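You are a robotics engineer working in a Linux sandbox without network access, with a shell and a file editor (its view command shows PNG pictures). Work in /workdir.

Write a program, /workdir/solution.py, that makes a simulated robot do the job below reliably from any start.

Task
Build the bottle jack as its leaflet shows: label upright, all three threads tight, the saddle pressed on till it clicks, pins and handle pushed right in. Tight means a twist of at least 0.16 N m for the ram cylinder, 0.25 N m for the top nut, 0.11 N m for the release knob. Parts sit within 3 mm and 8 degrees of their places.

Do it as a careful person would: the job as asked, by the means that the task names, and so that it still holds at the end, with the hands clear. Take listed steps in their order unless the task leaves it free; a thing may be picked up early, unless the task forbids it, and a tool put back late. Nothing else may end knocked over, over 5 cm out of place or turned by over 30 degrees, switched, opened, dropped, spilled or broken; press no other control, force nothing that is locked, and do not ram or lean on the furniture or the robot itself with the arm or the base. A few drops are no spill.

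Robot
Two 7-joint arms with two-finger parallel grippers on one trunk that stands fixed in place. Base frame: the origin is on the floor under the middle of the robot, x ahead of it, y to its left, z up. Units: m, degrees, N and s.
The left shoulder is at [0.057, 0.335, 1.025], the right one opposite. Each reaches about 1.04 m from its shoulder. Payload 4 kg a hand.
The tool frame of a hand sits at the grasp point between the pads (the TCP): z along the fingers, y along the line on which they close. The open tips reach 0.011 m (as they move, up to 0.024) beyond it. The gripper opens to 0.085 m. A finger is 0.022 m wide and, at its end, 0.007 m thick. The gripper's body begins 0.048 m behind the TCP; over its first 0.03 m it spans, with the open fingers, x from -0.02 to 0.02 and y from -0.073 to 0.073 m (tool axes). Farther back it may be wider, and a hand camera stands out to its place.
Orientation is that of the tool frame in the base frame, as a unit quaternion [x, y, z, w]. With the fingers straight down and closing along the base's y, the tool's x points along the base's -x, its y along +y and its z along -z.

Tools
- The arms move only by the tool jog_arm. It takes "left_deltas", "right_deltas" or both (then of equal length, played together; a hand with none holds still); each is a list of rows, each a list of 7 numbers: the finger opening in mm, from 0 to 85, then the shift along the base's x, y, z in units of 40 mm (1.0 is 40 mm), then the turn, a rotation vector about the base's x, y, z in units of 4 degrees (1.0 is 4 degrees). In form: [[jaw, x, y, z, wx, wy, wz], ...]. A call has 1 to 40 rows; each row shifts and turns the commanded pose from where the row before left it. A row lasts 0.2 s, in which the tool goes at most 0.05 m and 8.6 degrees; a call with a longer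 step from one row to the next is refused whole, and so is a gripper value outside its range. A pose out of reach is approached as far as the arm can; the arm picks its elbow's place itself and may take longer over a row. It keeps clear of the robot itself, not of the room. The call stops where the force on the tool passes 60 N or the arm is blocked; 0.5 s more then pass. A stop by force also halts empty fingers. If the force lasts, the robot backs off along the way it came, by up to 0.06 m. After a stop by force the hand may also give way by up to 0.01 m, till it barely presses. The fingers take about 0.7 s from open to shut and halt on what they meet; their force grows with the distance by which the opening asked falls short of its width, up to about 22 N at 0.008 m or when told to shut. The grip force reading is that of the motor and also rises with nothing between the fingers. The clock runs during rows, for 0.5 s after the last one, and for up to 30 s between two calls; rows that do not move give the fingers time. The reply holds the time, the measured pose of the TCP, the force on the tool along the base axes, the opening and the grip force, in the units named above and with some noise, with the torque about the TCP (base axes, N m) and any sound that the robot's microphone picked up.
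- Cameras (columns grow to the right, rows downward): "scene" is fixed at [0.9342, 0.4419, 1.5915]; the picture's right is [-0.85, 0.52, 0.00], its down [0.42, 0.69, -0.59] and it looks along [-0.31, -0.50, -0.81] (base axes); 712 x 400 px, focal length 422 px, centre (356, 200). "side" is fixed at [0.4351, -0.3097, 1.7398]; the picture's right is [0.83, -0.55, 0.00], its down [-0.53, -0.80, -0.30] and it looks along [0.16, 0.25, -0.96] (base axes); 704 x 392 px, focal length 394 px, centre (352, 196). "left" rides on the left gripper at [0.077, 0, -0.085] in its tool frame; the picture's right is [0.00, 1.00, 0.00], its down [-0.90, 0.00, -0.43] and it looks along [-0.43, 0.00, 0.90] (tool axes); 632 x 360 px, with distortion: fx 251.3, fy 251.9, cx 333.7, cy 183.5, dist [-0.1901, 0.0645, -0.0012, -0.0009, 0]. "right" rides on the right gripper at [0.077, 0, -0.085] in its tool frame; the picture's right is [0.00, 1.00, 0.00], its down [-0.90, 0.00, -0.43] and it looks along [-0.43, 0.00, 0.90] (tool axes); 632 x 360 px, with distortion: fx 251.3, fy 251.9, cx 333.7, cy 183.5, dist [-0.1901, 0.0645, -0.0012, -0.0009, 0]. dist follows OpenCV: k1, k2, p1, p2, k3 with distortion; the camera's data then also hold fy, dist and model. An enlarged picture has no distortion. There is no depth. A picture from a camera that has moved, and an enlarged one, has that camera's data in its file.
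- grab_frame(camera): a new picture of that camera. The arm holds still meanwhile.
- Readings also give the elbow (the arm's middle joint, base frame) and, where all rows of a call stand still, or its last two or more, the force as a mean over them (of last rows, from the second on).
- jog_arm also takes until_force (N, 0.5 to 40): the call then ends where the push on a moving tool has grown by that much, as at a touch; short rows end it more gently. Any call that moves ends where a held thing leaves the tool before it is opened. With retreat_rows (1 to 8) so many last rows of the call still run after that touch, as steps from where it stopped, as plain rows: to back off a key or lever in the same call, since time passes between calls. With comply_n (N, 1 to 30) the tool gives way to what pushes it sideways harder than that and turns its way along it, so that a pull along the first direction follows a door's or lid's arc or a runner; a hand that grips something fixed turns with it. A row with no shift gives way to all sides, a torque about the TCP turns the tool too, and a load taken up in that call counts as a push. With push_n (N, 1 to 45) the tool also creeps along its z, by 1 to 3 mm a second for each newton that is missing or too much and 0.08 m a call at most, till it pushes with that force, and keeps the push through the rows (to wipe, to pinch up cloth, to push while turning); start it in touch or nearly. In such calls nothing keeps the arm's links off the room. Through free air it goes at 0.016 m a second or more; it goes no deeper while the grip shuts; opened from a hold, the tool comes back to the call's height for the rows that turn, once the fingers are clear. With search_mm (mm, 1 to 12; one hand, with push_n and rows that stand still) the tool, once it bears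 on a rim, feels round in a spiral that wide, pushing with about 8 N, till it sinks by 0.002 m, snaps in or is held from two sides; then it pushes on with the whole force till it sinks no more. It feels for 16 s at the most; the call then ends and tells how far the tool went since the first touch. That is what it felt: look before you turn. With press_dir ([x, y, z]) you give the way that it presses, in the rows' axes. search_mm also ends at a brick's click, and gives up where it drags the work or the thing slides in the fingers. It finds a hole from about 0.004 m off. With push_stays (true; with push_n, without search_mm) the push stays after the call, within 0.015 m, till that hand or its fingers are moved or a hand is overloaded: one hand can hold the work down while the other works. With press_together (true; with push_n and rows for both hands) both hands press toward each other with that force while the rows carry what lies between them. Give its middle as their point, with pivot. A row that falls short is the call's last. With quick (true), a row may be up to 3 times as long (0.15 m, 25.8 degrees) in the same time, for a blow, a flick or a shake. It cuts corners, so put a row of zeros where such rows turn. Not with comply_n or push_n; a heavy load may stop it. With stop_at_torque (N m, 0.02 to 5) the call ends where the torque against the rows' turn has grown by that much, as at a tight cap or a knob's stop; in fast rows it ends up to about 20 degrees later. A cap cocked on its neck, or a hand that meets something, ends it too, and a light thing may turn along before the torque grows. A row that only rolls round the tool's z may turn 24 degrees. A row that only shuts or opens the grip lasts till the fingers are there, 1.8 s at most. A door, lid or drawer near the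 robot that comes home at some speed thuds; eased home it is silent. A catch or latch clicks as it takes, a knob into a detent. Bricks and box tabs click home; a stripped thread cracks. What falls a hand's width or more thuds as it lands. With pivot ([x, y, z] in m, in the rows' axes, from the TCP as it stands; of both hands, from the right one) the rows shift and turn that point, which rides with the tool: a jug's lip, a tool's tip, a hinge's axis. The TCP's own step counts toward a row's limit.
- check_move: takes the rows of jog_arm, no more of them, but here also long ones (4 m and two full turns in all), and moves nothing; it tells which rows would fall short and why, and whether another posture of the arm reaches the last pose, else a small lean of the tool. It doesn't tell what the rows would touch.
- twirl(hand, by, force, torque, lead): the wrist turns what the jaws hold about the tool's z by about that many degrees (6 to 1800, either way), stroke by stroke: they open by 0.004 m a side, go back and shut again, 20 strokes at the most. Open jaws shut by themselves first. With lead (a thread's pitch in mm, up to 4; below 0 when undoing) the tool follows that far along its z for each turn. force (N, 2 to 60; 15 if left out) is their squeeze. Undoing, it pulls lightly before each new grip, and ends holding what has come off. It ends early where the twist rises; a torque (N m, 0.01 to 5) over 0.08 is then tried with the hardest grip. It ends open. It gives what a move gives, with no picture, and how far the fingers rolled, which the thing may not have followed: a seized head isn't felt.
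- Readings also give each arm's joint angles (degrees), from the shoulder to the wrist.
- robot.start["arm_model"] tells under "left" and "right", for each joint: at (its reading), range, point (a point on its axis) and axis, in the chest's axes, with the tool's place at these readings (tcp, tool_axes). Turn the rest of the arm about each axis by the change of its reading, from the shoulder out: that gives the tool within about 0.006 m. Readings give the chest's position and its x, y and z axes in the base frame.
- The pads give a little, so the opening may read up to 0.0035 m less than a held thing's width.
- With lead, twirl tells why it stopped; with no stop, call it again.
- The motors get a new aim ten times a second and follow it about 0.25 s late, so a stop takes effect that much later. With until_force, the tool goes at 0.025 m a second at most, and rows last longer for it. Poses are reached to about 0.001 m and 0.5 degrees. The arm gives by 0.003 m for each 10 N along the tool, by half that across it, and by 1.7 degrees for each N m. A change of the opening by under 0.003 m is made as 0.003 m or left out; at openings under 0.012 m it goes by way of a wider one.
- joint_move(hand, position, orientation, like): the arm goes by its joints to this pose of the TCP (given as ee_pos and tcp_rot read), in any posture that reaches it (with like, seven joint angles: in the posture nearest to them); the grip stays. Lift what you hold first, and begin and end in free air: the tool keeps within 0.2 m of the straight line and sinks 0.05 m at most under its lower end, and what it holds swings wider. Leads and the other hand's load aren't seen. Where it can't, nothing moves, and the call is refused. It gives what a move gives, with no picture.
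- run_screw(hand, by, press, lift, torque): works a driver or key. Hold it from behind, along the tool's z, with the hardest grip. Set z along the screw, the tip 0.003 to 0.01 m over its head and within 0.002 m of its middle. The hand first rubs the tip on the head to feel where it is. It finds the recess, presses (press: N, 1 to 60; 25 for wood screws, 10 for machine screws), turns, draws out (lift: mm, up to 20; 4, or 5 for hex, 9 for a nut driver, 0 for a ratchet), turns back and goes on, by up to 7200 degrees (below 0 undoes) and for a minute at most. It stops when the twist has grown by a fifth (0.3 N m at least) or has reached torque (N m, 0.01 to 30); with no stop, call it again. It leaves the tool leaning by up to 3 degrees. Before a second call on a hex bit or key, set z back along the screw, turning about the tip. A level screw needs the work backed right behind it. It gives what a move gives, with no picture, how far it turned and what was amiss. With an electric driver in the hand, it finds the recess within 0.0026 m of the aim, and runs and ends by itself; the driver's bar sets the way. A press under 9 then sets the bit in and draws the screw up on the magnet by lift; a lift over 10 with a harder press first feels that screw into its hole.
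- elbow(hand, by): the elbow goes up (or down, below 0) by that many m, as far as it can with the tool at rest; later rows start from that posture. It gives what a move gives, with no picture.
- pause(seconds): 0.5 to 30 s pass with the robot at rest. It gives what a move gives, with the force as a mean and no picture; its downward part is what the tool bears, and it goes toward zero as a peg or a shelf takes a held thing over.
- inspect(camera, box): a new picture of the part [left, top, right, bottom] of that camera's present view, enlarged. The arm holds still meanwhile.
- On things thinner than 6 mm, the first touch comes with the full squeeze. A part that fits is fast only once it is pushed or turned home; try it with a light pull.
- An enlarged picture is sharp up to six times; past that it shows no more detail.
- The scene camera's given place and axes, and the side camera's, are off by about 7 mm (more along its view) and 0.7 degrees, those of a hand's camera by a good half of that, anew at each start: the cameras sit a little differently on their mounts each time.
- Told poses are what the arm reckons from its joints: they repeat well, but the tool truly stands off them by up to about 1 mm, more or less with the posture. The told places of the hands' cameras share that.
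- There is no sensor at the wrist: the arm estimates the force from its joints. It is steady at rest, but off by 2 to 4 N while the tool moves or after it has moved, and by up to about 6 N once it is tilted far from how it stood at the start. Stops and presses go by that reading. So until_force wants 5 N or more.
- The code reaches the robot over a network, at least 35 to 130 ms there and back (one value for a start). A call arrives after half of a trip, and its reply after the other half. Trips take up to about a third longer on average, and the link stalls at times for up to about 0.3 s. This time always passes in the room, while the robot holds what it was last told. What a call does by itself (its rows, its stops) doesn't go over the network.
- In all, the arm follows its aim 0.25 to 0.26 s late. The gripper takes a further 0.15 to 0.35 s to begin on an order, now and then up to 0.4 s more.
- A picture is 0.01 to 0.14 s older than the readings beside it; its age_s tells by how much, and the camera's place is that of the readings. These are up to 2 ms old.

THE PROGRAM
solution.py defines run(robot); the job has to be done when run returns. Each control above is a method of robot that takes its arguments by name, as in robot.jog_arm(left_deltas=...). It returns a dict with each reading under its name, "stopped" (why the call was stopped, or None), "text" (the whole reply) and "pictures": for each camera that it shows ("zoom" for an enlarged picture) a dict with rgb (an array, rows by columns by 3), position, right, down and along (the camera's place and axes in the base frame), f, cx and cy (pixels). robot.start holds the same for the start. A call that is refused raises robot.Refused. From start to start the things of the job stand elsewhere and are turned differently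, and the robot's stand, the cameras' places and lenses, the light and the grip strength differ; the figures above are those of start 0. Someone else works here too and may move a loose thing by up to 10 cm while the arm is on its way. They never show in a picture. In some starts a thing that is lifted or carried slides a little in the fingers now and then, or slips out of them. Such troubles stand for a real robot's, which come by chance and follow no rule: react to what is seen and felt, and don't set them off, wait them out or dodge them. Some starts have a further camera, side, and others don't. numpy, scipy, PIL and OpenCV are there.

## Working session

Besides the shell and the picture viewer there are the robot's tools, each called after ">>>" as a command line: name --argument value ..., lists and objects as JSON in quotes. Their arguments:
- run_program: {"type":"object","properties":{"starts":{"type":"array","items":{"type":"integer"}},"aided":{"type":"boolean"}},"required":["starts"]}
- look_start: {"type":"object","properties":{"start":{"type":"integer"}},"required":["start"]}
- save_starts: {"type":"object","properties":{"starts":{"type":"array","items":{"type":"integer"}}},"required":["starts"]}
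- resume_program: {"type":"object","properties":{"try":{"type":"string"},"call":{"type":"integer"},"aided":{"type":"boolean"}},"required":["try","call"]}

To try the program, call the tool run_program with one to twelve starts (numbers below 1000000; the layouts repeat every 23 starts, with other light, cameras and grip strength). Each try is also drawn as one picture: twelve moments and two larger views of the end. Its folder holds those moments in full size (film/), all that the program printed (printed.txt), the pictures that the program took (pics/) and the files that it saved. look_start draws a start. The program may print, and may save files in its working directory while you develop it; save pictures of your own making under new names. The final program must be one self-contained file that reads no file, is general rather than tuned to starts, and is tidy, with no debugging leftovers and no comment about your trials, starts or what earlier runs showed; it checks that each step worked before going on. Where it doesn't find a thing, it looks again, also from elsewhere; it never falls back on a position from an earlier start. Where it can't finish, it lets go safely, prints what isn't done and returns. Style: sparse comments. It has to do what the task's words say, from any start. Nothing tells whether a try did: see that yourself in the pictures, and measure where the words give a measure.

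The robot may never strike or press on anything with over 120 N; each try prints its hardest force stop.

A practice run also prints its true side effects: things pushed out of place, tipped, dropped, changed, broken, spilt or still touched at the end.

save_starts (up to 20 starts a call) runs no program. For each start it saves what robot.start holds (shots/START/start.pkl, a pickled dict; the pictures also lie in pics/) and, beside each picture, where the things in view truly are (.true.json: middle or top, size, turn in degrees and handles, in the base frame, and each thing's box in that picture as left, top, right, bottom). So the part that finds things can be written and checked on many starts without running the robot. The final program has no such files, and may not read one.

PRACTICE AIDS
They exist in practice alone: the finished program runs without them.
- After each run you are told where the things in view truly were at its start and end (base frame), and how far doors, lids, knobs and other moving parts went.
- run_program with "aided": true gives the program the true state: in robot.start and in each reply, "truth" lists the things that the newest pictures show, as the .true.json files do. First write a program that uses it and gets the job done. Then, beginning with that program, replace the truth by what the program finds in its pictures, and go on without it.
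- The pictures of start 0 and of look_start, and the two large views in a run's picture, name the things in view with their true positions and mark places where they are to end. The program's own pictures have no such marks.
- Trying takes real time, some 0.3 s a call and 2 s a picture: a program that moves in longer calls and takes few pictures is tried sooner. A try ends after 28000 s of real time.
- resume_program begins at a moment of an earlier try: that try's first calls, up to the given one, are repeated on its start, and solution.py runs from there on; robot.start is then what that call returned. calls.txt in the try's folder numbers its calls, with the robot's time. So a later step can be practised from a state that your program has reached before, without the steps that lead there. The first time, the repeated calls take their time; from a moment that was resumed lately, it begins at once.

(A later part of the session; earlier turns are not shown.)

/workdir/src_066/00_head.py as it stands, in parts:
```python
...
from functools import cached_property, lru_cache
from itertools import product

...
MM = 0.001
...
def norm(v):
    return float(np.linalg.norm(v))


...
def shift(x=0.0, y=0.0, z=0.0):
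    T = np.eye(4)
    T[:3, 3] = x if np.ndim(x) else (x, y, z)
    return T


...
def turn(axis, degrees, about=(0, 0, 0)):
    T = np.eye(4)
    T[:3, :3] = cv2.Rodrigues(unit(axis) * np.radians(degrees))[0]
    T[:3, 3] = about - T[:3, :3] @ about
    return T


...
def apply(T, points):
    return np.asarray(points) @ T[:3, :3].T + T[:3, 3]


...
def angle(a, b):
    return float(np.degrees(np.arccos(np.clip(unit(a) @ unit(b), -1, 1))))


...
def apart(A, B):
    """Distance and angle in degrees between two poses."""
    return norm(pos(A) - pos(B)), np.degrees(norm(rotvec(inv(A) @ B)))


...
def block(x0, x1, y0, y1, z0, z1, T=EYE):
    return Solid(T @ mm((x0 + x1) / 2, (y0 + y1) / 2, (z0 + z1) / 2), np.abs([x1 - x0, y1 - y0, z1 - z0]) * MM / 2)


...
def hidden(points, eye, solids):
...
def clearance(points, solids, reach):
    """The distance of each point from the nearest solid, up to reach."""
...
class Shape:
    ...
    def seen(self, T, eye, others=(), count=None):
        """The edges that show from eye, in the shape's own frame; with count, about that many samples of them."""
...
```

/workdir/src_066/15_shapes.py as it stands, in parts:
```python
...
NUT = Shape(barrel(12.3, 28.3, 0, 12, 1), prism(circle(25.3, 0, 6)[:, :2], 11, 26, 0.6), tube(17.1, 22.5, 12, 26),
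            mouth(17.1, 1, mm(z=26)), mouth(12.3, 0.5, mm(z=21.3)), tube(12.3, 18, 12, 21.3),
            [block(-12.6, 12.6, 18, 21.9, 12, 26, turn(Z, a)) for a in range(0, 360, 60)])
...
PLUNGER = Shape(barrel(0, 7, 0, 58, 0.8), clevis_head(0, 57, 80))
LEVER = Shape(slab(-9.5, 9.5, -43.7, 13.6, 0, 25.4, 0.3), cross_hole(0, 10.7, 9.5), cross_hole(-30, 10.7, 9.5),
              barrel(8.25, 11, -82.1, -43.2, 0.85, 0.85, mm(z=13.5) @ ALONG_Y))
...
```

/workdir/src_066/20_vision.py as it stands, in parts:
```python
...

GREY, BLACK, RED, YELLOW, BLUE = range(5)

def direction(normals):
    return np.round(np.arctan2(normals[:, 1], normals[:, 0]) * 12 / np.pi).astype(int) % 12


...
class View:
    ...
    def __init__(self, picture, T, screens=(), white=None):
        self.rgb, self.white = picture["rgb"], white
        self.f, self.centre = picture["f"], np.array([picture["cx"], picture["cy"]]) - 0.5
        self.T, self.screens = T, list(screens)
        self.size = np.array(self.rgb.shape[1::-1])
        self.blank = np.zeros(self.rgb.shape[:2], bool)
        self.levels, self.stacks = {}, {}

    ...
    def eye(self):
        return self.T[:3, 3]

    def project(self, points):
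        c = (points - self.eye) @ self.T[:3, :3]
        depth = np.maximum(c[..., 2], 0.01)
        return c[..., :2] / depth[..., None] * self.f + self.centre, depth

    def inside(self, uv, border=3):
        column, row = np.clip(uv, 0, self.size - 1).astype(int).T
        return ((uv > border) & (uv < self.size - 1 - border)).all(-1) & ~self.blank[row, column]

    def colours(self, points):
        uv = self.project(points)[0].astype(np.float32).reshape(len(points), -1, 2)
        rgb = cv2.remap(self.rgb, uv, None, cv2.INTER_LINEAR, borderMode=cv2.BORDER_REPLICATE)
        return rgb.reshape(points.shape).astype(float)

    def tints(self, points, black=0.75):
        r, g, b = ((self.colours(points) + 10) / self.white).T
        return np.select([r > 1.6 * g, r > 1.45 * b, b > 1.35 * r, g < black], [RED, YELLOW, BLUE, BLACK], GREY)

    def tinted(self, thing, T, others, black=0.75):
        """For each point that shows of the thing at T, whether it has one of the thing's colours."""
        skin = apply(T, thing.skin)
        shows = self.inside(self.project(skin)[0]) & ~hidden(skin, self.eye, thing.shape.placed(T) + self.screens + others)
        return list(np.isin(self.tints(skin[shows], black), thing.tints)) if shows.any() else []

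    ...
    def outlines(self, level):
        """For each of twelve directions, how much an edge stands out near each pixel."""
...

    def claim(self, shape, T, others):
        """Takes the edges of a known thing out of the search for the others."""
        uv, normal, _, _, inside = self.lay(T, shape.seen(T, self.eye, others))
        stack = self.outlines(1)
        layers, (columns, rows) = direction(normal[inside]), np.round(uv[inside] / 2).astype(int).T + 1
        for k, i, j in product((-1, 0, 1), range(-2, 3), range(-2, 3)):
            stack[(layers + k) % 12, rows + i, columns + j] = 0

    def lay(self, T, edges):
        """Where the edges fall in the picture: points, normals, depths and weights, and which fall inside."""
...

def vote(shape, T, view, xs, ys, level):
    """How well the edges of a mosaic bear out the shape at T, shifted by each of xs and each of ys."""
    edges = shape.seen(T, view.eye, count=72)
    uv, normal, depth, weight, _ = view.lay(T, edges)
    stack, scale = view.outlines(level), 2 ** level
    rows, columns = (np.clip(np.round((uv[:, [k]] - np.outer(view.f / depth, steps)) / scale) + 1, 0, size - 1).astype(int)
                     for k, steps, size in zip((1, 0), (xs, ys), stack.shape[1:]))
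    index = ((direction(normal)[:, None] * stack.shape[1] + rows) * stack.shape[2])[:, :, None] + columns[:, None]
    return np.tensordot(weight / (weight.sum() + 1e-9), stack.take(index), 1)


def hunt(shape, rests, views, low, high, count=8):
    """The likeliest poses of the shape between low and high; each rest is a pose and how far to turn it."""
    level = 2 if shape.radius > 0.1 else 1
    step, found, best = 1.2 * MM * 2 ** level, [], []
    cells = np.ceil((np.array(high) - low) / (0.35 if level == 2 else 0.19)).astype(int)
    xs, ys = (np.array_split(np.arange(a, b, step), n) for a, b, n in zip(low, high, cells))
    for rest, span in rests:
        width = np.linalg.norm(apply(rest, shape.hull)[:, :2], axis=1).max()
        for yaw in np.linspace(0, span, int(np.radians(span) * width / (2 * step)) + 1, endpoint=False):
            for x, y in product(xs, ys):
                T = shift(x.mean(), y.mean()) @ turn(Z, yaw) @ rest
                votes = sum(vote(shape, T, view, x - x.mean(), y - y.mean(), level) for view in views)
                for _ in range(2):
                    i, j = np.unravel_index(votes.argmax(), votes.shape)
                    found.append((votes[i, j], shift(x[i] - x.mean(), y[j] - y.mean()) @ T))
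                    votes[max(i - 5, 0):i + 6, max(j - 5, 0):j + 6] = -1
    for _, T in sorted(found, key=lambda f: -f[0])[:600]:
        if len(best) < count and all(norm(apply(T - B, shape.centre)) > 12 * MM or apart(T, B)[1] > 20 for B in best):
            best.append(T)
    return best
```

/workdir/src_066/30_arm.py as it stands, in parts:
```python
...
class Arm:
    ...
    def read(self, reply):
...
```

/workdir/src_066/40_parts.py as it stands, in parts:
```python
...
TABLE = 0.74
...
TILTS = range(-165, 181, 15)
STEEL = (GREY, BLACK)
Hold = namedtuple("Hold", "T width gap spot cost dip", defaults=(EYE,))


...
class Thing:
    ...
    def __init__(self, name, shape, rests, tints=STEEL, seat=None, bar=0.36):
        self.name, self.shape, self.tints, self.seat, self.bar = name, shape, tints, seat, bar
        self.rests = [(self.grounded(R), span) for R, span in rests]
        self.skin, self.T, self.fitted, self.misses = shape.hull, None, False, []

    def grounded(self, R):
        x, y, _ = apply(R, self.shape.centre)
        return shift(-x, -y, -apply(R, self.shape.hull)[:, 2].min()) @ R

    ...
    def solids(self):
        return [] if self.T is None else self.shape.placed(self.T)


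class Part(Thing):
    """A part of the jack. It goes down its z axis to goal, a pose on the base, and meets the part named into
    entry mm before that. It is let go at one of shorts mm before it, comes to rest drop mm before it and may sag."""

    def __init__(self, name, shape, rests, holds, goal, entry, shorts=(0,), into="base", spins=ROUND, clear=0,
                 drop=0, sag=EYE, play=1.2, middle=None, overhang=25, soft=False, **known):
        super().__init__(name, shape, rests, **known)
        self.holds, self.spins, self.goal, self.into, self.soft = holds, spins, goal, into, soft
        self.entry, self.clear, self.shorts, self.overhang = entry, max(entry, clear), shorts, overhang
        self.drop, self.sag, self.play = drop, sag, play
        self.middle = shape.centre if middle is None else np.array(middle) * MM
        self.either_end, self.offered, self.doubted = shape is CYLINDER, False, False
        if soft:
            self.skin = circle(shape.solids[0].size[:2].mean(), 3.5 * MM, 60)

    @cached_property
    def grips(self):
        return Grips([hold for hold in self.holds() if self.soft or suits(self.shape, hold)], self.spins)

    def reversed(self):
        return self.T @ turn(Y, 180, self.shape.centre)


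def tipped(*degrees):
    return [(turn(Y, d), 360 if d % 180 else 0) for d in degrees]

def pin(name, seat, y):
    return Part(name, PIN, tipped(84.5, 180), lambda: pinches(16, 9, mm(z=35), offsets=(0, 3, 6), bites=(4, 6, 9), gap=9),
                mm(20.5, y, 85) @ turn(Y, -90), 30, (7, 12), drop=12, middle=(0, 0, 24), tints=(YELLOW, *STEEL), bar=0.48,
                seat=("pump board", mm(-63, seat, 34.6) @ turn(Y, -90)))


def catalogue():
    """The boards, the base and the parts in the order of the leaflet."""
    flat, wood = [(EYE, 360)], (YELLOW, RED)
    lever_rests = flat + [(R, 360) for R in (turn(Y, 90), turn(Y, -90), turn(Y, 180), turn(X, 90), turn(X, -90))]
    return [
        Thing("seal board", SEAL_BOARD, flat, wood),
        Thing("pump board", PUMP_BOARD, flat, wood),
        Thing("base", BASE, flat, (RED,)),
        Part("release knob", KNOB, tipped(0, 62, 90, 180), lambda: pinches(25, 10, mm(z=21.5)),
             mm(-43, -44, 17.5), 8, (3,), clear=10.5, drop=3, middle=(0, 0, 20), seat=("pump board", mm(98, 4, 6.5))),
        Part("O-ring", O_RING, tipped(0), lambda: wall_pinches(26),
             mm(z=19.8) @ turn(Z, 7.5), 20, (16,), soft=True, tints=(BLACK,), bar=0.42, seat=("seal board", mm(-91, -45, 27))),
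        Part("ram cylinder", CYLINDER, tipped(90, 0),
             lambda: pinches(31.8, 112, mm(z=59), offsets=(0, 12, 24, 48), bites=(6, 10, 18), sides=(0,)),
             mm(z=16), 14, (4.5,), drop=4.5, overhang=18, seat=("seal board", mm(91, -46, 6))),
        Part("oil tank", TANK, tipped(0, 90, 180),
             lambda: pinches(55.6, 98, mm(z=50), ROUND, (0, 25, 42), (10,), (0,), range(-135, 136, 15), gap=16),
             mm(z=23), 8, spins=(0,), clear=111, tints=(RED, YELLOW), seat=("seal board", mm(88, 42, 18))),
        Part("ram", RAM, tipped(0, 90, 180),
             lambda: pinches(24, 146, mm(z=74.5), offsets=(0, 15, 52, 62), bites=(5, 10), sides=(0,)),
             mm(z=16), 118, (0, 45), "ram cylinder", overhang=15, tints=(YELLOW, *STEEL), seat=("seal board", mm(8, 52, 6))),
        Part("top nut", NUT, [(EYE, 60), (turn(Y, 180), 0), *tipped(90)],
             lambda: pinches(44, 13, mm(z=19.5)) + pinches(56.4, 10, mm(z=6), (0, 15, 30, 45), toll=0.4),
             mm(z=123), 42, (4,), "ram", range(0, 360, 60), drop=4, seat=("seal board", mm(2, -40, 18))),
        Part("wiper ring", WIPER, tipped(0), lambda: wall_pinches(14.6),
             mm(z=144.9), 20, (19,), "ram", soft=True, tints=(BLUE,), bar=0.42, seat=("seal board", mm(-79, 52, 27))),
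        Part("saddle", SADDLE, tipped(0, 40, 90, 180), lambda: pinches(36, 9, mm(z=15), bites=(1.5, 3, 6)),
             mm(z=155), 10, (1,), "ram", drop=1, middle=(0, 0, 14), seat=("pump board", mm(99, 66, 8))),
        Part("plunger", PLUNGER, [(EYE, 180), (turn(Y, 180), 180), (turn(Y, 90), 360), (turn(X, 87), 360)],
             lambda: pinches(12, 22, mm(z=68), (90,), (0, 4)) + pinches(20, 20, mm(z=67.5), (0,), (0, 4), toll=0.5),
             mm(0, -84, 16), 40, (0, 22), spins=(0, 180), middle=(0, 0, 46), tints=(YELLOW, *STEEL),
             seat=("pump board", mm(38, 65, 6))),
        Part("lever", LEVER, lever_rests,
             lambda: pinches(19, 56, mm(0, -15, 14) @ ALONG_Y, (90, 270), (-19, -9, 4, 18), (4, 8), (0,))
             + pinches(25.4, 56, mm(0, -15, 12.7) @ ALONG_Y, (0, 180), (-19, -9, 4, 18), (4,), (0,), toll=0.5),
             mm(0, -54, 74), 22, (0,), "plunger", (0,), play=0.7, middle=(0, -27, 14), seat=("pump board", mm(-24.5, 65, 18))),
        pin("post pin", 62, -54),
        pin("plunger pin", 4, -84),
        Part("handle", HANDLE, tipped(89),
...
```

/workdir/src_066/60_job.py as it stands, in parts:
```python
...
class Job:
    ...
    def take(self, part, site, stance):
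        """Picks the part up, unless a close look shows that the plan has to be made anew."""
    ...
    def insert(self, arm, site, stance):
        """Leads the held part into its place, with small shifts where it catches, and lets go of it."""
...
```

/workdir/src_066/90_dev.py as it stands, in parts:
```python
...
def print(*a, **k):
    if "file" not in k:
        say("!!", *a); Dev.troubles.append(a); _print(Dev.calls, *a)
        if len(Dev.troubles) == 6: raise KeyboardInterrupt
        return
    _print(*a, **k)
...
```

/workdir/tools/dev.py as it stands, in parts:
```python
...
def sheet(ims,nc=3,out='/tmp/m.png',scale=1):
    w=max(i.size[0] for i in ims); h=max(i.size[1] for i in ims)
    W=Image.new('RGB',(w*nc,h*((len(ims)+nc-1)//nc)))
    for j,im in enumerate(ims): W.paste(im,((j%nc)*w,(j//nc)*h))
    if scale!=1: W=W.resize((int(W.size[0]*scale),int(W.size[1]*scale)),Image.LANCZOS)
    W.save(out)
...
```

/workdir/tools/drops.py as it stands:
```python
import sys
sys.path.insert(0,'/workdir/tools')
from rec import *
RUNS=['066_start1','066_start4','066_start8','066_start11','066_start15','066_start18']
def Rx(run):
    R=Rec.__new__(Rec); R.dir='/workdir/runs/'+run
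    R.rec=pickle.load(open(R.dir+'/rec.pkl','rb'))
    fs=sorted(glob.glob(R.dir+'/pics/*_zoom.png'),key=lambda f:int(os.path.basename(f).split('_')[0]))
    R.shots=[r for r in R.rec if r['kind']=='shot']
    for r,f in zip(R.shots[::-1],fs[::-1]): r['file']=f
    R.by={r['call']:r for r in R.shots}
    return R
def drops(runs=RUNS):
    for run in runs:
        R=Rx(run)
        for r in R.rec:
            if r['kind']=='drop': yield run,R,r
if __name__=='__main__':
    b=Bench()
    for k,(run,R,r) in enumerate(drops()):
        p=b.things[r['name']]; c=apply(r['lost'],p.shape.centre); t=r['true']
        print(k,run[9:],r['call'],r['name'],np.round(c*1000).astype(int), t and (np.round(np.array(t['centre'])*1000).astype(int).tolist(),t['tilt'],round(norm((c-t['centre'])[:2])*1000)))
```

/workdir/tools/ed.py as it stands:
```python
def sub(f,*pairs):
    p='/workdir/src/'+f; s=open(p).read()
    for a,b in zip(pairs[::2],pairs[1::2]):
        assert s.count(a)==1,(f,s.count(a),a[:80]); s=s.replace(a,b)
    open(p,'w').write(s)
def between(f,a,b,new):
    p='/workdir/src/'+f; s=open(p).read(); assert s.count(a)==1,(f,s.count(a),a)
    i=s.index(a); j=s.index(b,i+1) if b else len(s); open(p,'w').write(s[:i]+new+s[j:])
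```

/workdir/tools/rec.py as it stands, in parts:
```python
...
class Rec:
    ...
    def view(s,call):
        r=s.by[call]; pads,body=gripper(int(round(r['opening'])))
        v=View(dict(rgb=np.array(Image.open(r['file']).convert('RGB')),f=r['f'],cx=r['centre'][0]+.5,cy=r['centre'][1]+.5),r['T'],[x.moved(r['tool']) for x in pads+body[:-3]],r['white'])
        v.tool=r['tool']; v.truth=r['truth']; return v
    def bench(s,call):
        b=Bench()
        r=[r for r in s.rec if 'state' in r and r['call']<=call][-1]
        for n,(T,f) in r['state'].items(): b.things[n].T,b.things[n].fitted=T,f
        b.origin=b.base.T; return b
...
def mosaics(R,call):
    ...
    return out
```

```bash
cd /workdir && export OMP_NUM_THREADS=1 OPENBLAS_NUM_THREADS=1 && cat tools/ed.py && python3 - <<'E'
import sys
sys.path.insert(0,'tools')
from ed import *
s=open('src/20_vision.py').read()
i=s.index('def hunt(')
s=s[:i]+'''def hunt(shape, rests, views, low, high, lifts=(0,)):
    """Yields the likeliest poses of the shape between low and high first.
    Each rest is a pose, which may lie higher or lower by the lifts, and how far to turn it."""
    level = 2 if shape.radius > 0.1 else 1
    step, found, best = 1.2 * MM * 2 ** level, [], []
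    cells = np.ceil((np.array(high) - low) / (0.35 if level == 2 else 0.19)).astype(int)
    xs, ys = (np.array_split(np.arange(a, b, step), n) for a, b, n in zip(low, high, cells))

    def lifted(votes, eye, height, lift):
        rows, columns = (np.round(((v - e) / (1 - lift / (eye[2] - height)) + e - v[0]) / step).astype(int) for v, e in zip((x, y), eye))
        return votes.take(rows, 0, mode="clip").take(columns, 1, mode="clip")

    for rest, span in rests:
        width, height = np.linalg.norm(apply(rest, shape.hull)[:, :2], axis=1).max(), apply(rest, shape.centre)[2]
        for yaw in np.linspace(0, span, int(np.radians(span) * width / (2 * step)) + 1, endpoint=False):
            for x, y in product(xs, ys):
                T = shift(x.mean(), y.mean()) @ turn(Z, yaw) @ rest
                maps = [vote(shape, T, view, x - x.mean(), y - y.mean(), level) for view in views]
                votes = np.array([sum(lifted(m, view.eye, height, lift) for m, view in zip(maps, views)) for lift in lifts])
                for _ in range(2):
                    k, i, j = np.unravel_index(votes.argmax(), votes.shape)
                    found.append((votes[k, i, j], shift(x[i] - x.mean(), y[j] - y.mean(), lifts[k]) @ T))
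                    votes[:, max(i - 5, 0):i + 6, max(j - 5, 0):j + 6] = -1
    for _, T in sorted(found, key=lambda f: -f[0])[:600]:
        if all(norm(apply(T - B, shape.centre)) > 12 * MM or apart(T, B)[1] > 20 for B in best):
            best.append(T)
            yield T
'''
open('src/20_vision.py','w').write(s)
sub('00_head.py','from itertools import product','from itertools import islice, product')
sub('40_parts.py','''        self.skin, self.T, self.fitted, self.misses = shape.hull, None, False, []
''','''        self.skin, self.T, self.fitted, self.askew, self.last, self.misses = shape.hull, None, False, False, None, []
''','''    def reversed(self):''','''    @cached_property
    def leans(self):
        """Ways to lie propped on something, up to 45 degrees off a rest."""
        period = {NUT: 60, PLUNGER: 180, LEVER: 360}.get(self.shape, 0)
        step = np.clip(np.degrees(13 * MM / self.shape.radius), 7, 15)
        tilts = [t for t in np.arange(0, 181, step) if any(abs(t - angle(T[:3, 2], Z)) < 46 for T, _ in self.rests)]
        return [(self.grounded(turn(Y, tilt) @ turn(Z, spin)), 360 if tilt % 180 else period) for tilt in tilts
                for spin in np.linspace(0, period, int(period * np.sin(np.radians(tilt)) / step) + 1, endpoint=False)]

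    def reversed(self):''')
E
cat > /tmp/b.py <<'E'
import sys,time
sys.path.insert(0,'/workdir/tools')
from drops import *
D=list(drops())
for k in map(int,sys.argv[1:]):
    run,R,r=D[k]
    if not r['true']: continue
    b=R.bench(r['call']); p=b.things[r['name']]; mos=mosaics(R,r['call']); c=np.array(r['true']['centre'])
    for t in b.things.values():
        if t.T is not None and t is not p: b.claim(t,mos)
    t0=time.time(); near=apply(r['lost'],p.shape.centre)[:2]
    found=list(islice(hunt(p.shape,[(shift(z=TABLE+0.02)@T,s) for T,s in p.leans],mos,near-0.08,near+0.08,np.arange(-20,21,5)*MM),30))
    sol=b.solids(p)+[block(-700,700,-900,900,-100,0,shift(0.9,0,TABLE))]
    print(k,p.name,f'{time.time()-t0:.0f}s','true tilt',r['true']['tilt'],' '.join(f"[{norm(apply(T,p.shape.centre)-c)*1000:.0f} t{angle(T[:3,2],Z):.0f} c{clearance(apply(T,p.shape.hull),sol,0.03).min()*1000:.0f}]" for T in found[:9]),flush=True)
E
python3 /tmp/b.py 0 1 2 5 8 16 20 21 30 32 33 34 > /tmp/o1 & python3 /tmp/b.py 37 38 40 41 44 53 55 68 73 17 19 > /tmp/o2; wait; cat /tmp/o1 /tmp/o2
```

```text
def sub(f,*pairs):
    p='/workdir/src/'+f; s=open(p).read()
    for a,b in zip(pairs[::2],pairs[1::2]):
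        assert s.count(a)==1,(f,s.count(a),a[:80]); s=s.replace(a,b)
    open(p,'w').write(s)
def between(f,a,b,new):
    p='/workdir/src/'+f; s=open(p).read(); assert s.count(a)==1,(f,s.count(a),a)
    i=s.index(a); j=s.index(b,i+1) if b else len(s); open(p,'w').write(s[:i]+new+s[j:])
0 wiper ring 0s true tilt 28 [5 t30 c-3] [5 t15 c-1] [3 t15 c-2] [5 t15 c-2] [3 t15 c-4] [5 t30 c-3] [3 t15 c-4] [7 t30 c-8] [2 t15 c-5]
1 plunger pin 1s true tilt 128 [26 t60 c-9] [21 t45 c-5] [19 t150 c-3] [38 t150 c2] [12 t135 c-8] [34 t45 c-0] [14 t165 c-8] [43 t150 c-3] [28 t135 c-9]
2 post pin 1s true tilt 90 [4 t180 c0] [4 t165 c0] [4 t165 c0] [4 t165 c0] [4 t165 c0] [3 t165 c0] [4 t165 c0] [4 t165 c0] [4 t165 c-0]
5 handle 3s true tilt 15 [1 t94 c-1] [18 t86 c-8] [5 t86 c0] [13 t102 c2] [18 t94 c5] [25 t109 c-3] [25 t86 c5] [17 t94 c-8] [18 t102 c-3]
8 O-ring 0s true tilt 15 [5 t15 c-1] [3 t15 c-2] [6 t30 c-3] [0 t0 c-2] [1 t30 c-8] [3 t15 c-5] [4 t15 c-5] [13 t15 c-0] [2 t15 c-4]
16 plunger pin 1s true tilt 37 [21 t60 c-9] [26 t60 c-9] [12 t90 c-3] [21 t120 c-3] [18 t120 c-3] [20 t135 c-8] [18 t120 c-9] [18 t150 c-9] [18 t120 c-9]
20 O-ring 0s true tilt 23 [4 t15 c-7] [4 t15 c-2] [5 t15 c-2] [4 t30 c-5] [6 t30 c-3] [1 t0 c-8] [7 t30 c0] [2 t15 c-8] [5 t15 c-7]
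21 handle 3s true tilt 13 [3 t94 c0] [4 t86 c4] [17 t94 c-3] [72 t86 c2] [19 t94 c2] [20 t94 c-1] [14 t78 c-8] [61 t55 c6] [24 t109 c6]
30 top nut 4s true tilt 18 [4 t15 c-0] [4 t15 c-1] [7 t0 c-1] [5 t165 c-0] [3 t0 c-3] [6 t15 c0] [5 t165 c-2] [4 t15 c-3] [4 t180 c-0]
32 handle 3s true tilt 28 [6 t86 c-0] [8 t78 c-9] [79 t55 c-8] [23 t94 c-9] [1 t102 c-8] [19 t94 c-9] [28 t86 c-9] [11 t102 c-9] [71 t55 c-9]
33 O-ring 0s true tilt 10 [6 t15 c-1] [4 t15 c-2] [6 t15 c-2] [6 t15 c-4] [8 t15 c-2] [3 t15 c-5] [4 t30 c-8] [5 t30 c-8] [7 t15 c-2]
34 oil tank 2s true tilt 77 [11 t91 c-5] [64 t52 c14] [65 t131 c13] [8 t78 c1] [29 t118 c4] [32 t78 c10] [22 t78 c0] [21 t65 c0] [33 t78 c-3]
37 post pin 1s true tilt 13 [2 t75 c-3] [21 t60 c-9] [3 t105 c-8] [20 t135 c-3] [14 t180 c-9] [15 t150 c-9] [19 t75 c-3] [11 t75 c-3] [6 t75 c-8]
38 plunger pin 1s true tilt 16 [26 t60 c-9] [16 t150 c-7] [21 t165 c2] [12 t135 c-7] [18 t180 c2] [18 t45 c-8] [25 t45 c-5] [12 t150 c-3] [78 t60 c-9]
40 handle 3s true tilt 167 [3 t94 c-1] [79 t125 c-1] [4 t94 c-3] [72 t55 c-1] [79 t125 c14] [28 t102 c8] [108 t55 c-8] [18 t70 c-9] [31 t78 c9]
41 O-ring 0s true tilt 34 [3 t15 c-5] [3 t15 c-4] [2 t30 c-3] [3 t15 c-5] [2 t30 c-6] [3 t0 c-3] [3 t15 c-8] [3 t15 c-8] [4 t15 c-9]
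44 wiper ring 0s true tilt 24 [5 t15 c-5] [5 t15 c-5] [3 t30 c-5] [5 t15 c-5] [5 t15 c-4] [3 t30 c-4] [6 t30 c-8] [5 t15 c-4] [3 t30 c-3]
53 wiper ring 0s true tilt 28 [3 t15 c-1] [2 t30 c-3] [2 t30 c-3] [3 t15 c-2] [3 t15 c-4] [4 t45 c-8] [3 t15 c-5] [5 t0 c-3] [1 t15 c-5]
55 plunger pin 1s true tilt 16 [5 t75 c2] [21 t165 c2] [22 t165 c2] [19 t135 c-3] [8 t120 c-8] [4 t105 c-8] [22 t165 c2] [24 t60 c-3] [28 t135 c9]
68 plunger pin 1s true tilt 8 [34 t45 c1] [31 t45 c14] [21 t45 c-8] [19 t135 c-9] [41 t165 c5] [18 t135 c-9] [23 t165 c1] [29 t60 c5] [41 t120 c-9]
73 ram 3s true tilt 90 [89 t148 c17] [72 t148 c-9] [80 t30 c2] [82 t30 c12] [76 t49 c-3] [136 t138 c2] [26 t109 c-9] [98 t138 c-9] [135 t40 c-3]
17 saddle 1s true tilt 0 [3 t15 c-3] [4 t15 c-3] [4 t0 c-3] [3 t15 c-3] [2 t30 c-3] [4 t15 c-3] [4 t15 c-3] [4 t15 c2] [4 t15 c-3]
19 lever 23s true tilt 0 [3 t178 c-3] [5 t0 c2] [3 t148 c-7] [47 t89 c4] [7 t30 c-9] [18 t148 c7] [11 t15 c-9] [11 t89 c-9] [14 t74 c2]
```

```bash
cd /workdir && export OMP_NUM_THREADS=1 OPENBLAS_NUM_THREADS=1 && cat > /tmp/c.py <<'E'
import sys,time
sys.path.insert(0,'/workdir/tools')
from drops import *
D=list(drops()); ims=[]
for k in map(int,sys.argv[1:]):
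    run,R,r=D[k]
    b=R.bench(r['call']); p=b.things[r['name']]; mos=mosaics(R,r['call']); c=np.array(r['true']['centre'])
    for t in b.things.values():
        if t.T is not None and t is not p: b.claim(t,mos)
    for v in mos:
        uv,d=v.project(c); h=80; box=[int(x) for x in (uv[0]-h,uv[1]-h,uv[0]+h,uv[1]+h)]
        im=Image.fromarray(v.rgb).crop(box).resize((380,380),Image.BICUBIC); ImageDraw.Draw(im).text((3,3),f"{k}",fill=(255,255,0)); ims.append(im)
        st=v.outlines(1).clip(0).sum(0)[1:-1,1:-1]
        ims.append(Image.fromarray((st*80).clip(0,255).astype(np.uint8)).crop([x//2 for x in box]).resize((380,380),Image.NEAREST).convert('RGB'))
sheet(ims,4)
E
python3 /tmp/c.py 16 38 68
```

```text
(no output)
```

View /tmp/m.png

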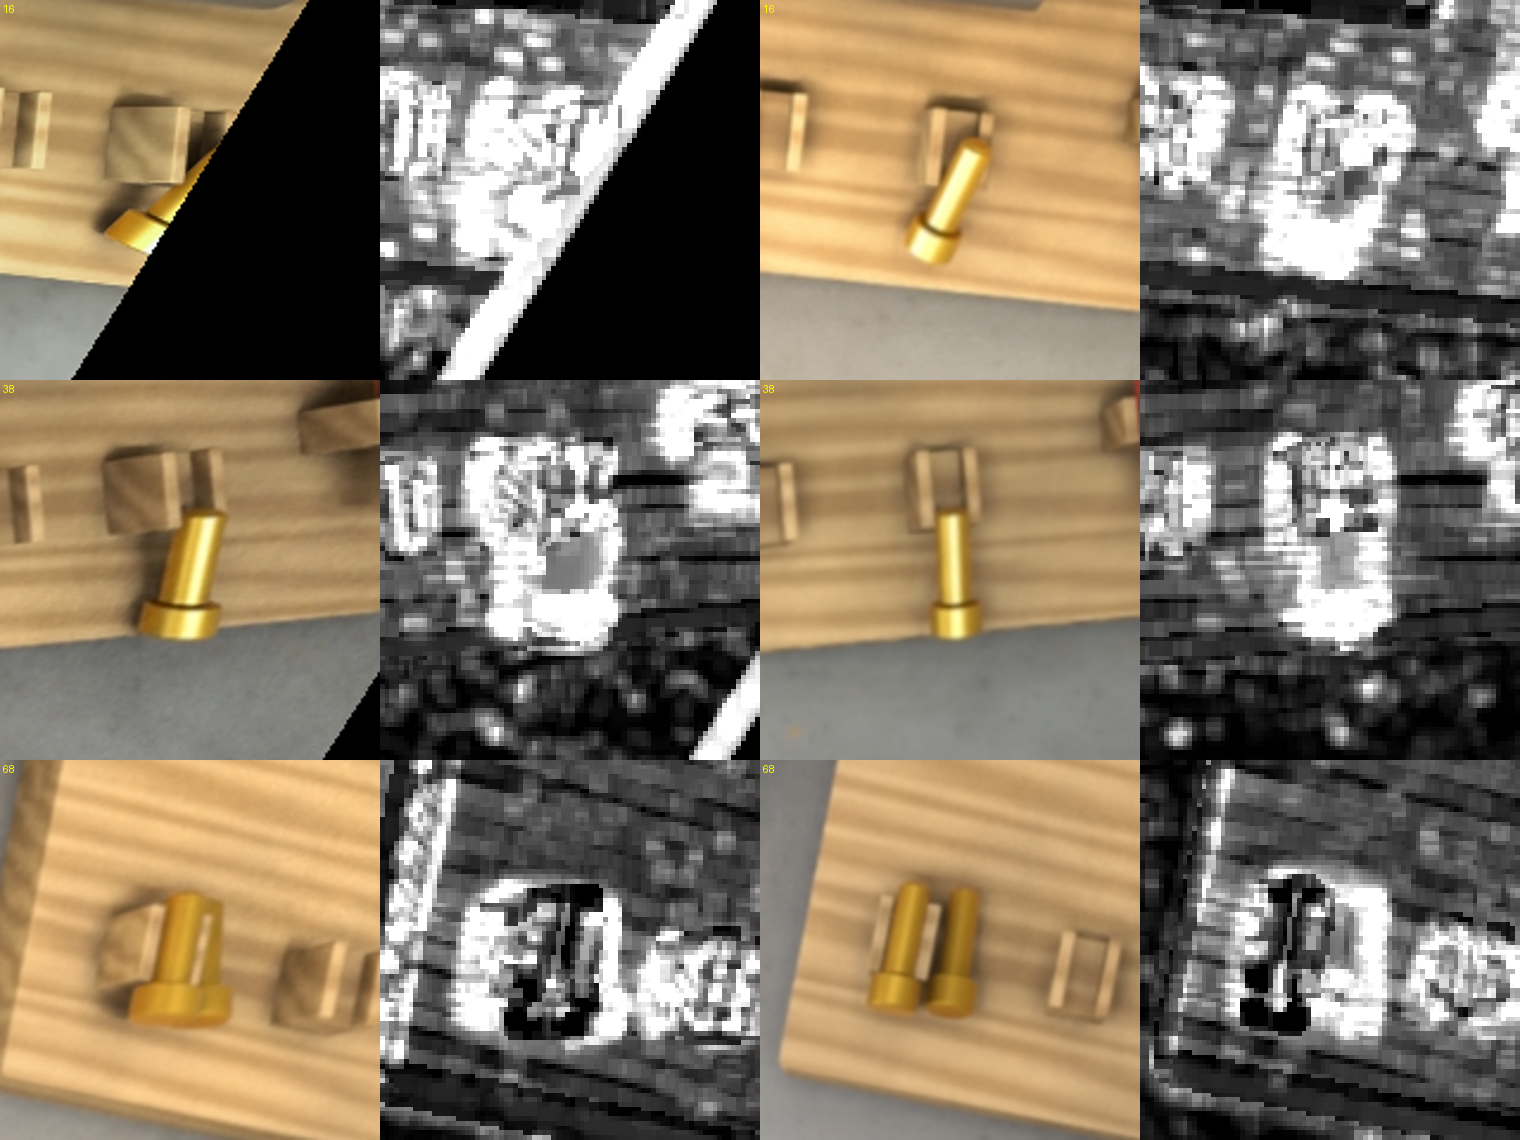

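```bash
cd /workdir && export OMP_NUM_THREADS=1 OPENBLAS_NUM_THREADS=1 && cat > /tmp/d.py <<'E'
import sys,time
sys.path.insert(0,'/workdir/tools')
from drops import *
for run in RUNS+[os.path.basename(d) for d in sorted(glob.glob('/workdir/runs/06[45]*'))]:
    try: R=Rx(run)
    except Exception as e: continue
    c=[r['call'] for r in R.rec if r['kind']=='mosaic'][1]
    s=[r for r in R.rec if 'state' in r and r['call']>c][0]
    b=R.bench(s['call']); mos=mosaics(R,c); out=run[4:]
    for v in mos:
      out+=' |'
      for n in ('pump board','post pin','ram'):
        p=b.things[n]
        if p.T is None: continue
        skin=apply(p.T,p.skin)
        if n=='pump board': skin=skin[(skin[:,2]>0.757)]
        sh=v.inside(v.project(skin)[0])&~hidden(skin,v.eye,p.solids+v.screens+b.solids(p))
        if sh.sum()<5: continue
        r,g,bl=((v.colours(skin[sh])+10)/v.white).T
        out+=f" {n[:4]} "+'/'.join(f'{x:.1f}' for x in np.percentile(g/bl,(10,50,90,98) if n=='pump board' else (25,50,75)))
    print(out)
E
python3 /tmp/d.py
```

```text
start1 | pump 1.3/1.4/1.4/1.6 post 1.6/1.9/2.2 ram 1.2/1.4/1.4 | pump 1.3/1.4/1.4/1.5 post 1.6/2.2/2.3 ram 1.1/1.3/1.4
start4 | pump 1.3/1.4/1.5/1.5 post 1.6/1.9/2.6 ram 1.3/1.4/1.4 | pump 1.3/1.4/1.4/1.8 post 1.7/2.2/2.3 ram 1.1/1.2/1.4
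start8 | pump 1.3/1.4/1.5/1.5 post 1.6/1.8/2.5 ram 1.3/1.4/1.4 | pump 1.3/1.4/1.4/1.9 post 1.9/2.2/2.3 ram 1.1/1.2/1.4
start11 | pump 1.3/1.4/1.4/1.5 post 1.6/1.8/2.3 ram 1.2/1.4/1.4 | pump 1.3/1.4/1.4/1.5 post 1.7/1.9/2.2 ram 1.1/1.3/1.4
start15 | pump 1.3/1.4/1.5/1.6 post 1.5/1.9/2.1 ram 1.3/1.4/1.4 | pump 1.3/1.4/1.4/1.6 post 1.7/2.0/2.3 ram 1.1/1.4/1.4
start18 | pump 1.3/1.4/1.4/1.5 post 1.5/2.1/2.7 ram 1.3/1.3/1.4 | pump 1.3/1.4/1.4/1.8 post 1.6/1.9/2.4 ram 1.1/1.3/1.4
start1 | pump 1.3/1.4/1.4/1.5 post 1.6/1.9/2.2 ram 1.3/1.4/1.4 | pump 1.3/1.4/1.4/1.5 post 1.6/2.2/2.4 ram 1.1/1.3/1.4
start10 | pump 1.3/1.4/1.5/1.5 post 1.5/1.8/2.7 ram 1.2/1.3/1.4 | pump 1.3/1.4/1.4/1.7 post 1.8/2.2/2.4 ram 1.0/1.2/1.4
start11 | pump 1.3/1.4/1.4/1.5 post 1.6/1.8/2.2 ram 1.2/1.4/1.4 | pump 1.3/1.4/1.4/1.5 post 1.7/1.9/2.2 ram 1.1/1.3/1.4
start12 | pump 1.3/1.4/1.5/1.5 post 1.5/2.0/2.5 ram 1.3/1.4/1.4 | pump 1.3/1.4/1.5/2.1 post 1.6/2.1/2.5 ram 1.1/1.2/1.4
start14 | pump 1.3/1.4/1.4/1.5 post 1.4/1.7/2.0 ram 1.2/1.3/1.4 | pump 1.2/1.4/1.4/1.7 post 1.7/1.8/2.0 ram 1.0/1.2/1.4
start3 | pump 1.3/1.4/1.5/1.5 post 1.6/2.0/2.7 ram 1.2/1.4/1.4 | pump 1.3/1.4/1.4/2.0 post 1.6/1.8/2.3 ram 1.1/1.2/1.4
start8 | pump 1.3/1.4/1.5/1.5 post 1.6/1.8/2.5 ram 1.3/1.4/1.4 | pump 1.3/1.4/1.4/1.9 post 1.8/2.2/2.4 ram 1.1/1.2/1.4
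start9 | pump 1.3/1.4/1.5/1.5 post 1.4/1.6/2.2 ram 1.1/1.4/1.4 | pump 1.3/1.4/1.4/2.1 post 1.4/2.3/2.7 ram 1.1/1.2/1.4
start12 | pump 1.3/1.4/1.5/1.5 post 1.5/2.0/2.5 ram 1.3/1.4/1.4 | pump 1.3/1.4/1.5/2.1 post 1.7/2.2/2.5 ram 1.1/1.2/1.4
start13 | pump 1.3/1.4/1.4/1.5 post 1.6/1.9/2.5 ram 1.3/1.3/1.4 | pump 1.3/1.4/1.4/1.7 post 1.7/2.1/2.3 ram 1.1/1.2/1.4
start2 | pump 1.3/1.4/1.4/1.6 post 1.4/1.7/2.1 ram 1.3/1.4/1.4 | pump 1.3/1.3/1.4/1.6 post 1.3/1.6/2.0 ram 1.2/1.4/1.4
start21 | pump 1.3/1.4/1.4/1.5 post 1.5/1.9/2.5 ram 1.3/1.4/1.4 | pump 1.2/1.4/1.4/1.8 post 1.6/2.0/2.2 ram 1.1/1.3/1.4
start22 | pump 1.3/1.4/1.5/1.5 post 1.6/1.9/2.7 ram 1.2/1.4/1.4 | pump 1.3/1.4/1.4/1.7 post 1.8/2.2/2.4 ram 1.0/1.2/1.4
start3 | pump 1.3/1.4/1.4/1.5 post 1.6/2.0/2.7 ram 1.2/1.3/1.4 | pump 1.3/1.4/1.4/2.0 post 1.6/1.8/2.3 ram 1.0/1.2/1.4
start5 | pump 1.3/1.4/1.4/1.5 post 1.6/1.8/2.3 ram 1.3/1.4/1.4 | pump 1.3/1.4/1.4/1.5 post 1.7/2.0/2.5 ram 1.1/1.3/1.4
start6 | pump 1.3/1.4/1.4/1.7 post 1.5/1.9/2.5 ram 1.1/1.3/1.4 | pump 1.3/1.4/1.4/1.7 post 1.8/2.1/2.5 ram 1.1/1.2/1.4
start7 | pump 1.3/1.4/1.4/1.5 post 1.6/1.9/2.5 ram 1.1/1.4/1.4 | pump 1.3/1.4/1.4/1.6 post 1.7/2.4/2.6 ram 1.1/1.2/1.4
start9 | pump 1.3/1.4/1.5/1.5 post 1.4/1.6/2.3 ram 1.1/1.4/1.4 | pump 1.3/1.4/1.4/2.1 post 1.4/2.2/2.6 ram 1.1/1.2/1.4
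```

```bash
cd /workdir && export OMP_NUM_THREADS=1 OPENBLAS_NUM_THREADS=1 && grep -n "YELLOW\|\.tints\|tinted\|vote(\|hunt(" src/*.py tools/*.py | cut -c1-170 && python3 - <<'E'
import sys
sys.path.insert(0,'tools')
from ed import *
sub('20_vision.py','GREY, BLACK, RED, YELLOW, BLUE = range(5)','GREY, BLACK, RED, YELLOW, TAN, BLUE = range(6)',
'''    def tints(self, points, black=0.75):
        r, g, b = ((self.colours(points) + 10) / self.white).T
        return np.select([r > 1.6 * g, r > 1.45 * b, b > 1.35 * r, g < black], [RED, YELLOW, BLUE, BLACK], GREY)
''','''    def tints(self, colours, black=0.75):
        r, g, b = np.moveaxis((colours + 10.0) / self.white, -1, 0)
        return np.select([r > 1.6 * g, g > 1.58 * b, r > 1.45 * b, b > 1.35 * r, g < black], [RED, YELLOW, TAN, BLUE, BLACK], GREY)
''','np.isin(self.tints(skin[shows], black), thing.tints)','np.isin(self.tints(self.colours(skin[shows]), black), thing.tints)',
'self.levels, self.stacks = {}, {}','self.levels, self.stacks, self.masks = {}, {}, {}',
'''    def claim(self, shape''','''    def patches(self, tints, level):
        """Where one of these colours is near, on the same grid as the outlines."""
        if (tints, level) not in self.masks:
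            mask = np.isin(self.tints(self.rgb), tints).astype(np.float32)
            for _ in range(level):
                mask = cv2.pyrDown(mask)
            self.masks[tints, level] = np.pad(cv2.dilate(mask, np.ones((3, 3))), 1)[None]
        return self.masks[tints, level]

    def claim(self, shape''')
between('20_vision.py','def vote(','def hunt(','''def vote(thing, T, view, xs, ys, level):
    """How well the edges and colours of a mosaic bear out the thing at T, shifted by each of xs and each of ys."""
    def gather(stack, layers, uv, depth):
        rows, columns = (np.clip(np.round((uv[:, [k]] - np.outer(view.f / depth, steps)) / 2 ** level) + 1, 0, size - 1).astype(int)
                         for k, steps, size in zip((1, 0), (xs, ys), stack.shape[1:]))
        return stack.take(((layers * stack.shape[1] + rows) * stack.shape[2])[:, :, None] + columns[:, None])

    uv, normal, depth, weight, _ = view.lay(T, thing.shape.seen(T, view.eye, count=72))
    edges = np.tensordot(weight / (weight.sum() + 1e-9), gather(view.outlines(level), direction(normal)[:, None], uv, depth), 1)
    skin = view.project(apply(T, thing.skin[::len(thing.skin) // 16 + 1]))
    return edges * np.minimum(0.3 + gather(view.patches(thing.tints, level), 0, *skin).mean(0), 1)


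''')
sub('20_vision.py','def hunt(shape, rests,','def hunt(thing, rests,','poses of the shape between low and high first','poses of the thing between low and high first',
'''    level = 2 if shape.radius > 0.1 else 1
''','''    shape, level = thing.shape, 2 if thing.shape.radius > 0.1 else 1
''','maps = [vote(shape, T','maps = [vote(thing, T')
sub('40_parts.py','tints=(YELLOW, *STEEL), bar=0.48','tints=(YELLOW,), bar=0.48','(YELLOW, RED)\n','(TAN, YELLOW, RED)\n','tints=(RED, YELLOW), seat','tints=(RED, YELLOW, TAN), seat',
'overhang=15, tints=(YELLOW, *STEEL)','overhang=15, tints=SHINY','middle=(0, 0, 46), tints=(YELLOW, *STEEL)','middle=(0, 0, 46), tints=SHINY','STEEL = (GREY, BLACK)\n','STEEL = (GREY, BLACK)\nSHINY = (*STEEL, TAN, YELLOW)\n')
E
sed -i 's/hunt(p.shape,/hunt(p,/' /tmp/b.py; python3 /tmp/b.py 1 2 16 37 38 > /tmp/o1 & python3 /tmp/b.py 55 68 0 8 44 41 17 > /tmp/o2; wait; cat /tmp/o1 /tmp/o2
```

```text
src/20_vision.py:4:GREY, BLACK, RED, YELLOW, BLUE = range(5)
src/20_vision.py:46:        return np.select([r > 1.6 * g, r > 1.45 * b, b > 1.35 * r, g < black], [RED, YELLOW, BLUE, BLACK], GREY)
src/20_vision.py:48:    def tinted(self, thing, T, others, black=0.75):
src/20_vision.py:52:        return list(np.isin(self.tints(skin[shows], black), thing.tints)) if shows.any() else []
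src/20_vision.py:192:def vote(shape, T, view, xs, ys, level):
src/20_vision.py:203:def hunt(shape, rests, views, low, high, lifts=(0,)):
src/20_vision.py:220:                maps = [vote(shape, T, view, x - x.mean(), y - y.mean(), level) for view in views]
src/40_parts.py:79:        self.name, self.shape, self.tints, self.seat, self.bar = name, shape, tints, seat, bar
src/40_parts.py:134:                mm(20.5, y, 85) @ turn(Y, -90), 30, (7, 12), drop=12, middle=(0, 0, 24), tints=(YELLOW, *STEEL), bar=0.48,
src/40_parts.py:140:    flat, wood = [(EYE, 360)], (YELLOW, RED)
src/40_parts.py:155:             mm(z=23), 8, spins=(0,), clear=111, tints=(RED, YELLOW), seat=("seal board", mm(88, 42, 18))),
src/40_parts.py:158:             mm(z=16), 118, (0, 45), "ram cylinder", overhang=15, tints=(YELLOW, *STEEL), seat=("seal board", mm(8, 52, 6))),
src/40_parts.py:168:             mm(0, -84, 16), 40, (0, 22), spins=(0, 180), middle=(0, 0, 46), tints=(YELLOW, *STEEL),
src/45_bench.py:79:            score *= min(0.3 + np.mean(sum((view.tinted(thing, f.T, others) for f, view in zip(fits, views)), []) or [0]), 1)
src/45_bench.py:114:        found = hunt(thing.shape, [(shift(z=level) @ T, span) for T, span in rests], mosaics, LOW, HIGH, 40)
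src/45_bench.py:160:        if found.score < thing.bar or thing.soft and np.mean(view.tinted(thing, found.T, []) or [1]) < 0.25:
src/45_bench.py:229:            fits = [Fit(T, np.mean(view.tinted(part, T, others, 0.75 if part.doubted else 0.5) or [0]), 0) for T in starts]
1 plunger pin 1s true tilt 128 [21 t45 c-5] [19 t150 c-3] [14 t150 c-9] [12 t135 c-8] [26 t60 c-9] [4 t120 c-8] [13 t60 c-8] [14 t120 c-8] [12 t45 c-9]
2 post pin 1s true tilt 90 [4 t180 c0] [4 t165 c0] [4 t165 c0] [4 t165 c0] [4 t165 c0] [4 t165 c0] [4 t165 c-0] [4 t165 c0] [7 t165 c5]
16 plunger pin 1s true tilt 37 [26 t60 c-9] [3 t105 c-1] [20 t135 c-8] [17 t150 c-9] [21 t60 c-9] [3 t135 c-3] [14 t60 c-3] [12 t105 c-8] [19 t135 c-3]
37 post pin 1s true tilt 13 [2 t75 c-3] [3 t105 c-8] [20 t60 c-9] [15 t150 c-9] [19 t135 c2] [13 t60 c-3] [18 t165 c-2] [24 t45 c-9] [2 t75 c-3]
38 plunger pin 1s true tilt 16 [16 t150 c-8] [26 t60 c-9] [21 t165 c2] [25 t45 c-5] [12 t150 c-3] [18 t45 c-8] [12 t135 c-7] [5 t105 c-2] [22 t60 c-9]
55 plunger pin 1s true tilt 16 [5 t75 c2] [21 t165 c2] [22 t165 c2] [4 t105 c-8] [22 t165 c2] [1 t75 c-3] [7 t120 c-8] [16 t45 c-8] [19 t135 c-3]
68 plunger pin 1s true tilt 8 [20 t45 c-9] [23 t165 c1] [4 t90 c-4] [25 t165 c1] [12 t45 c-8] [5 t90 c-2] [22 t150 c1] [25 t165 c1] [25 t165 c1]
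0 wiper ring 0s true tilt 28 [3 t15 c-2] [3 t15 c-4] [3 t15 c-2] [3 t15 c-4] [3 t30 c-3] [2 t30 c-5] [2 t15 c-5] [3 t30 c-3] [4 t45 c-8]
8 O-ring 0s true tilt 15 [3 t15 c-2] [3 t30 c-8] [3 t15 c-1] [0 t0 c-2] [4 t15 c-5] [3 t15 c0] [1 t30 c-8] [2 t15 c-4] [1 t30 c-8]
44 wiper ring 0s true tilt 24 [5 t15 c-5] [5 t15 c-5] [3 t30 c-5] [5 t15 c-5] [5 t15 c-4] [3 t30 c-4] [6 t30 c-8] [5 t15 c-4] [3 t30 c-3]
41 O-ring 0s true tilt 34 [2 t30 c-3] [2 t30 c-3] [3 t15 c-5] [3 t15 c-5] [3 t0 c-3] [3 t15 c-5] [3 t15 c-9] [3 t15 c-7] [4 t45 c-4]
17 saddle 1s true tilt 0 [3 t15 c-3] [4 t15 c-3] [4 t0 c-3] [3 t15 c-3] [2 t30 c-3] [4 t15 c-3] [4 t15 c-3] [4 t15 c2] [4 t15 c-3]
```

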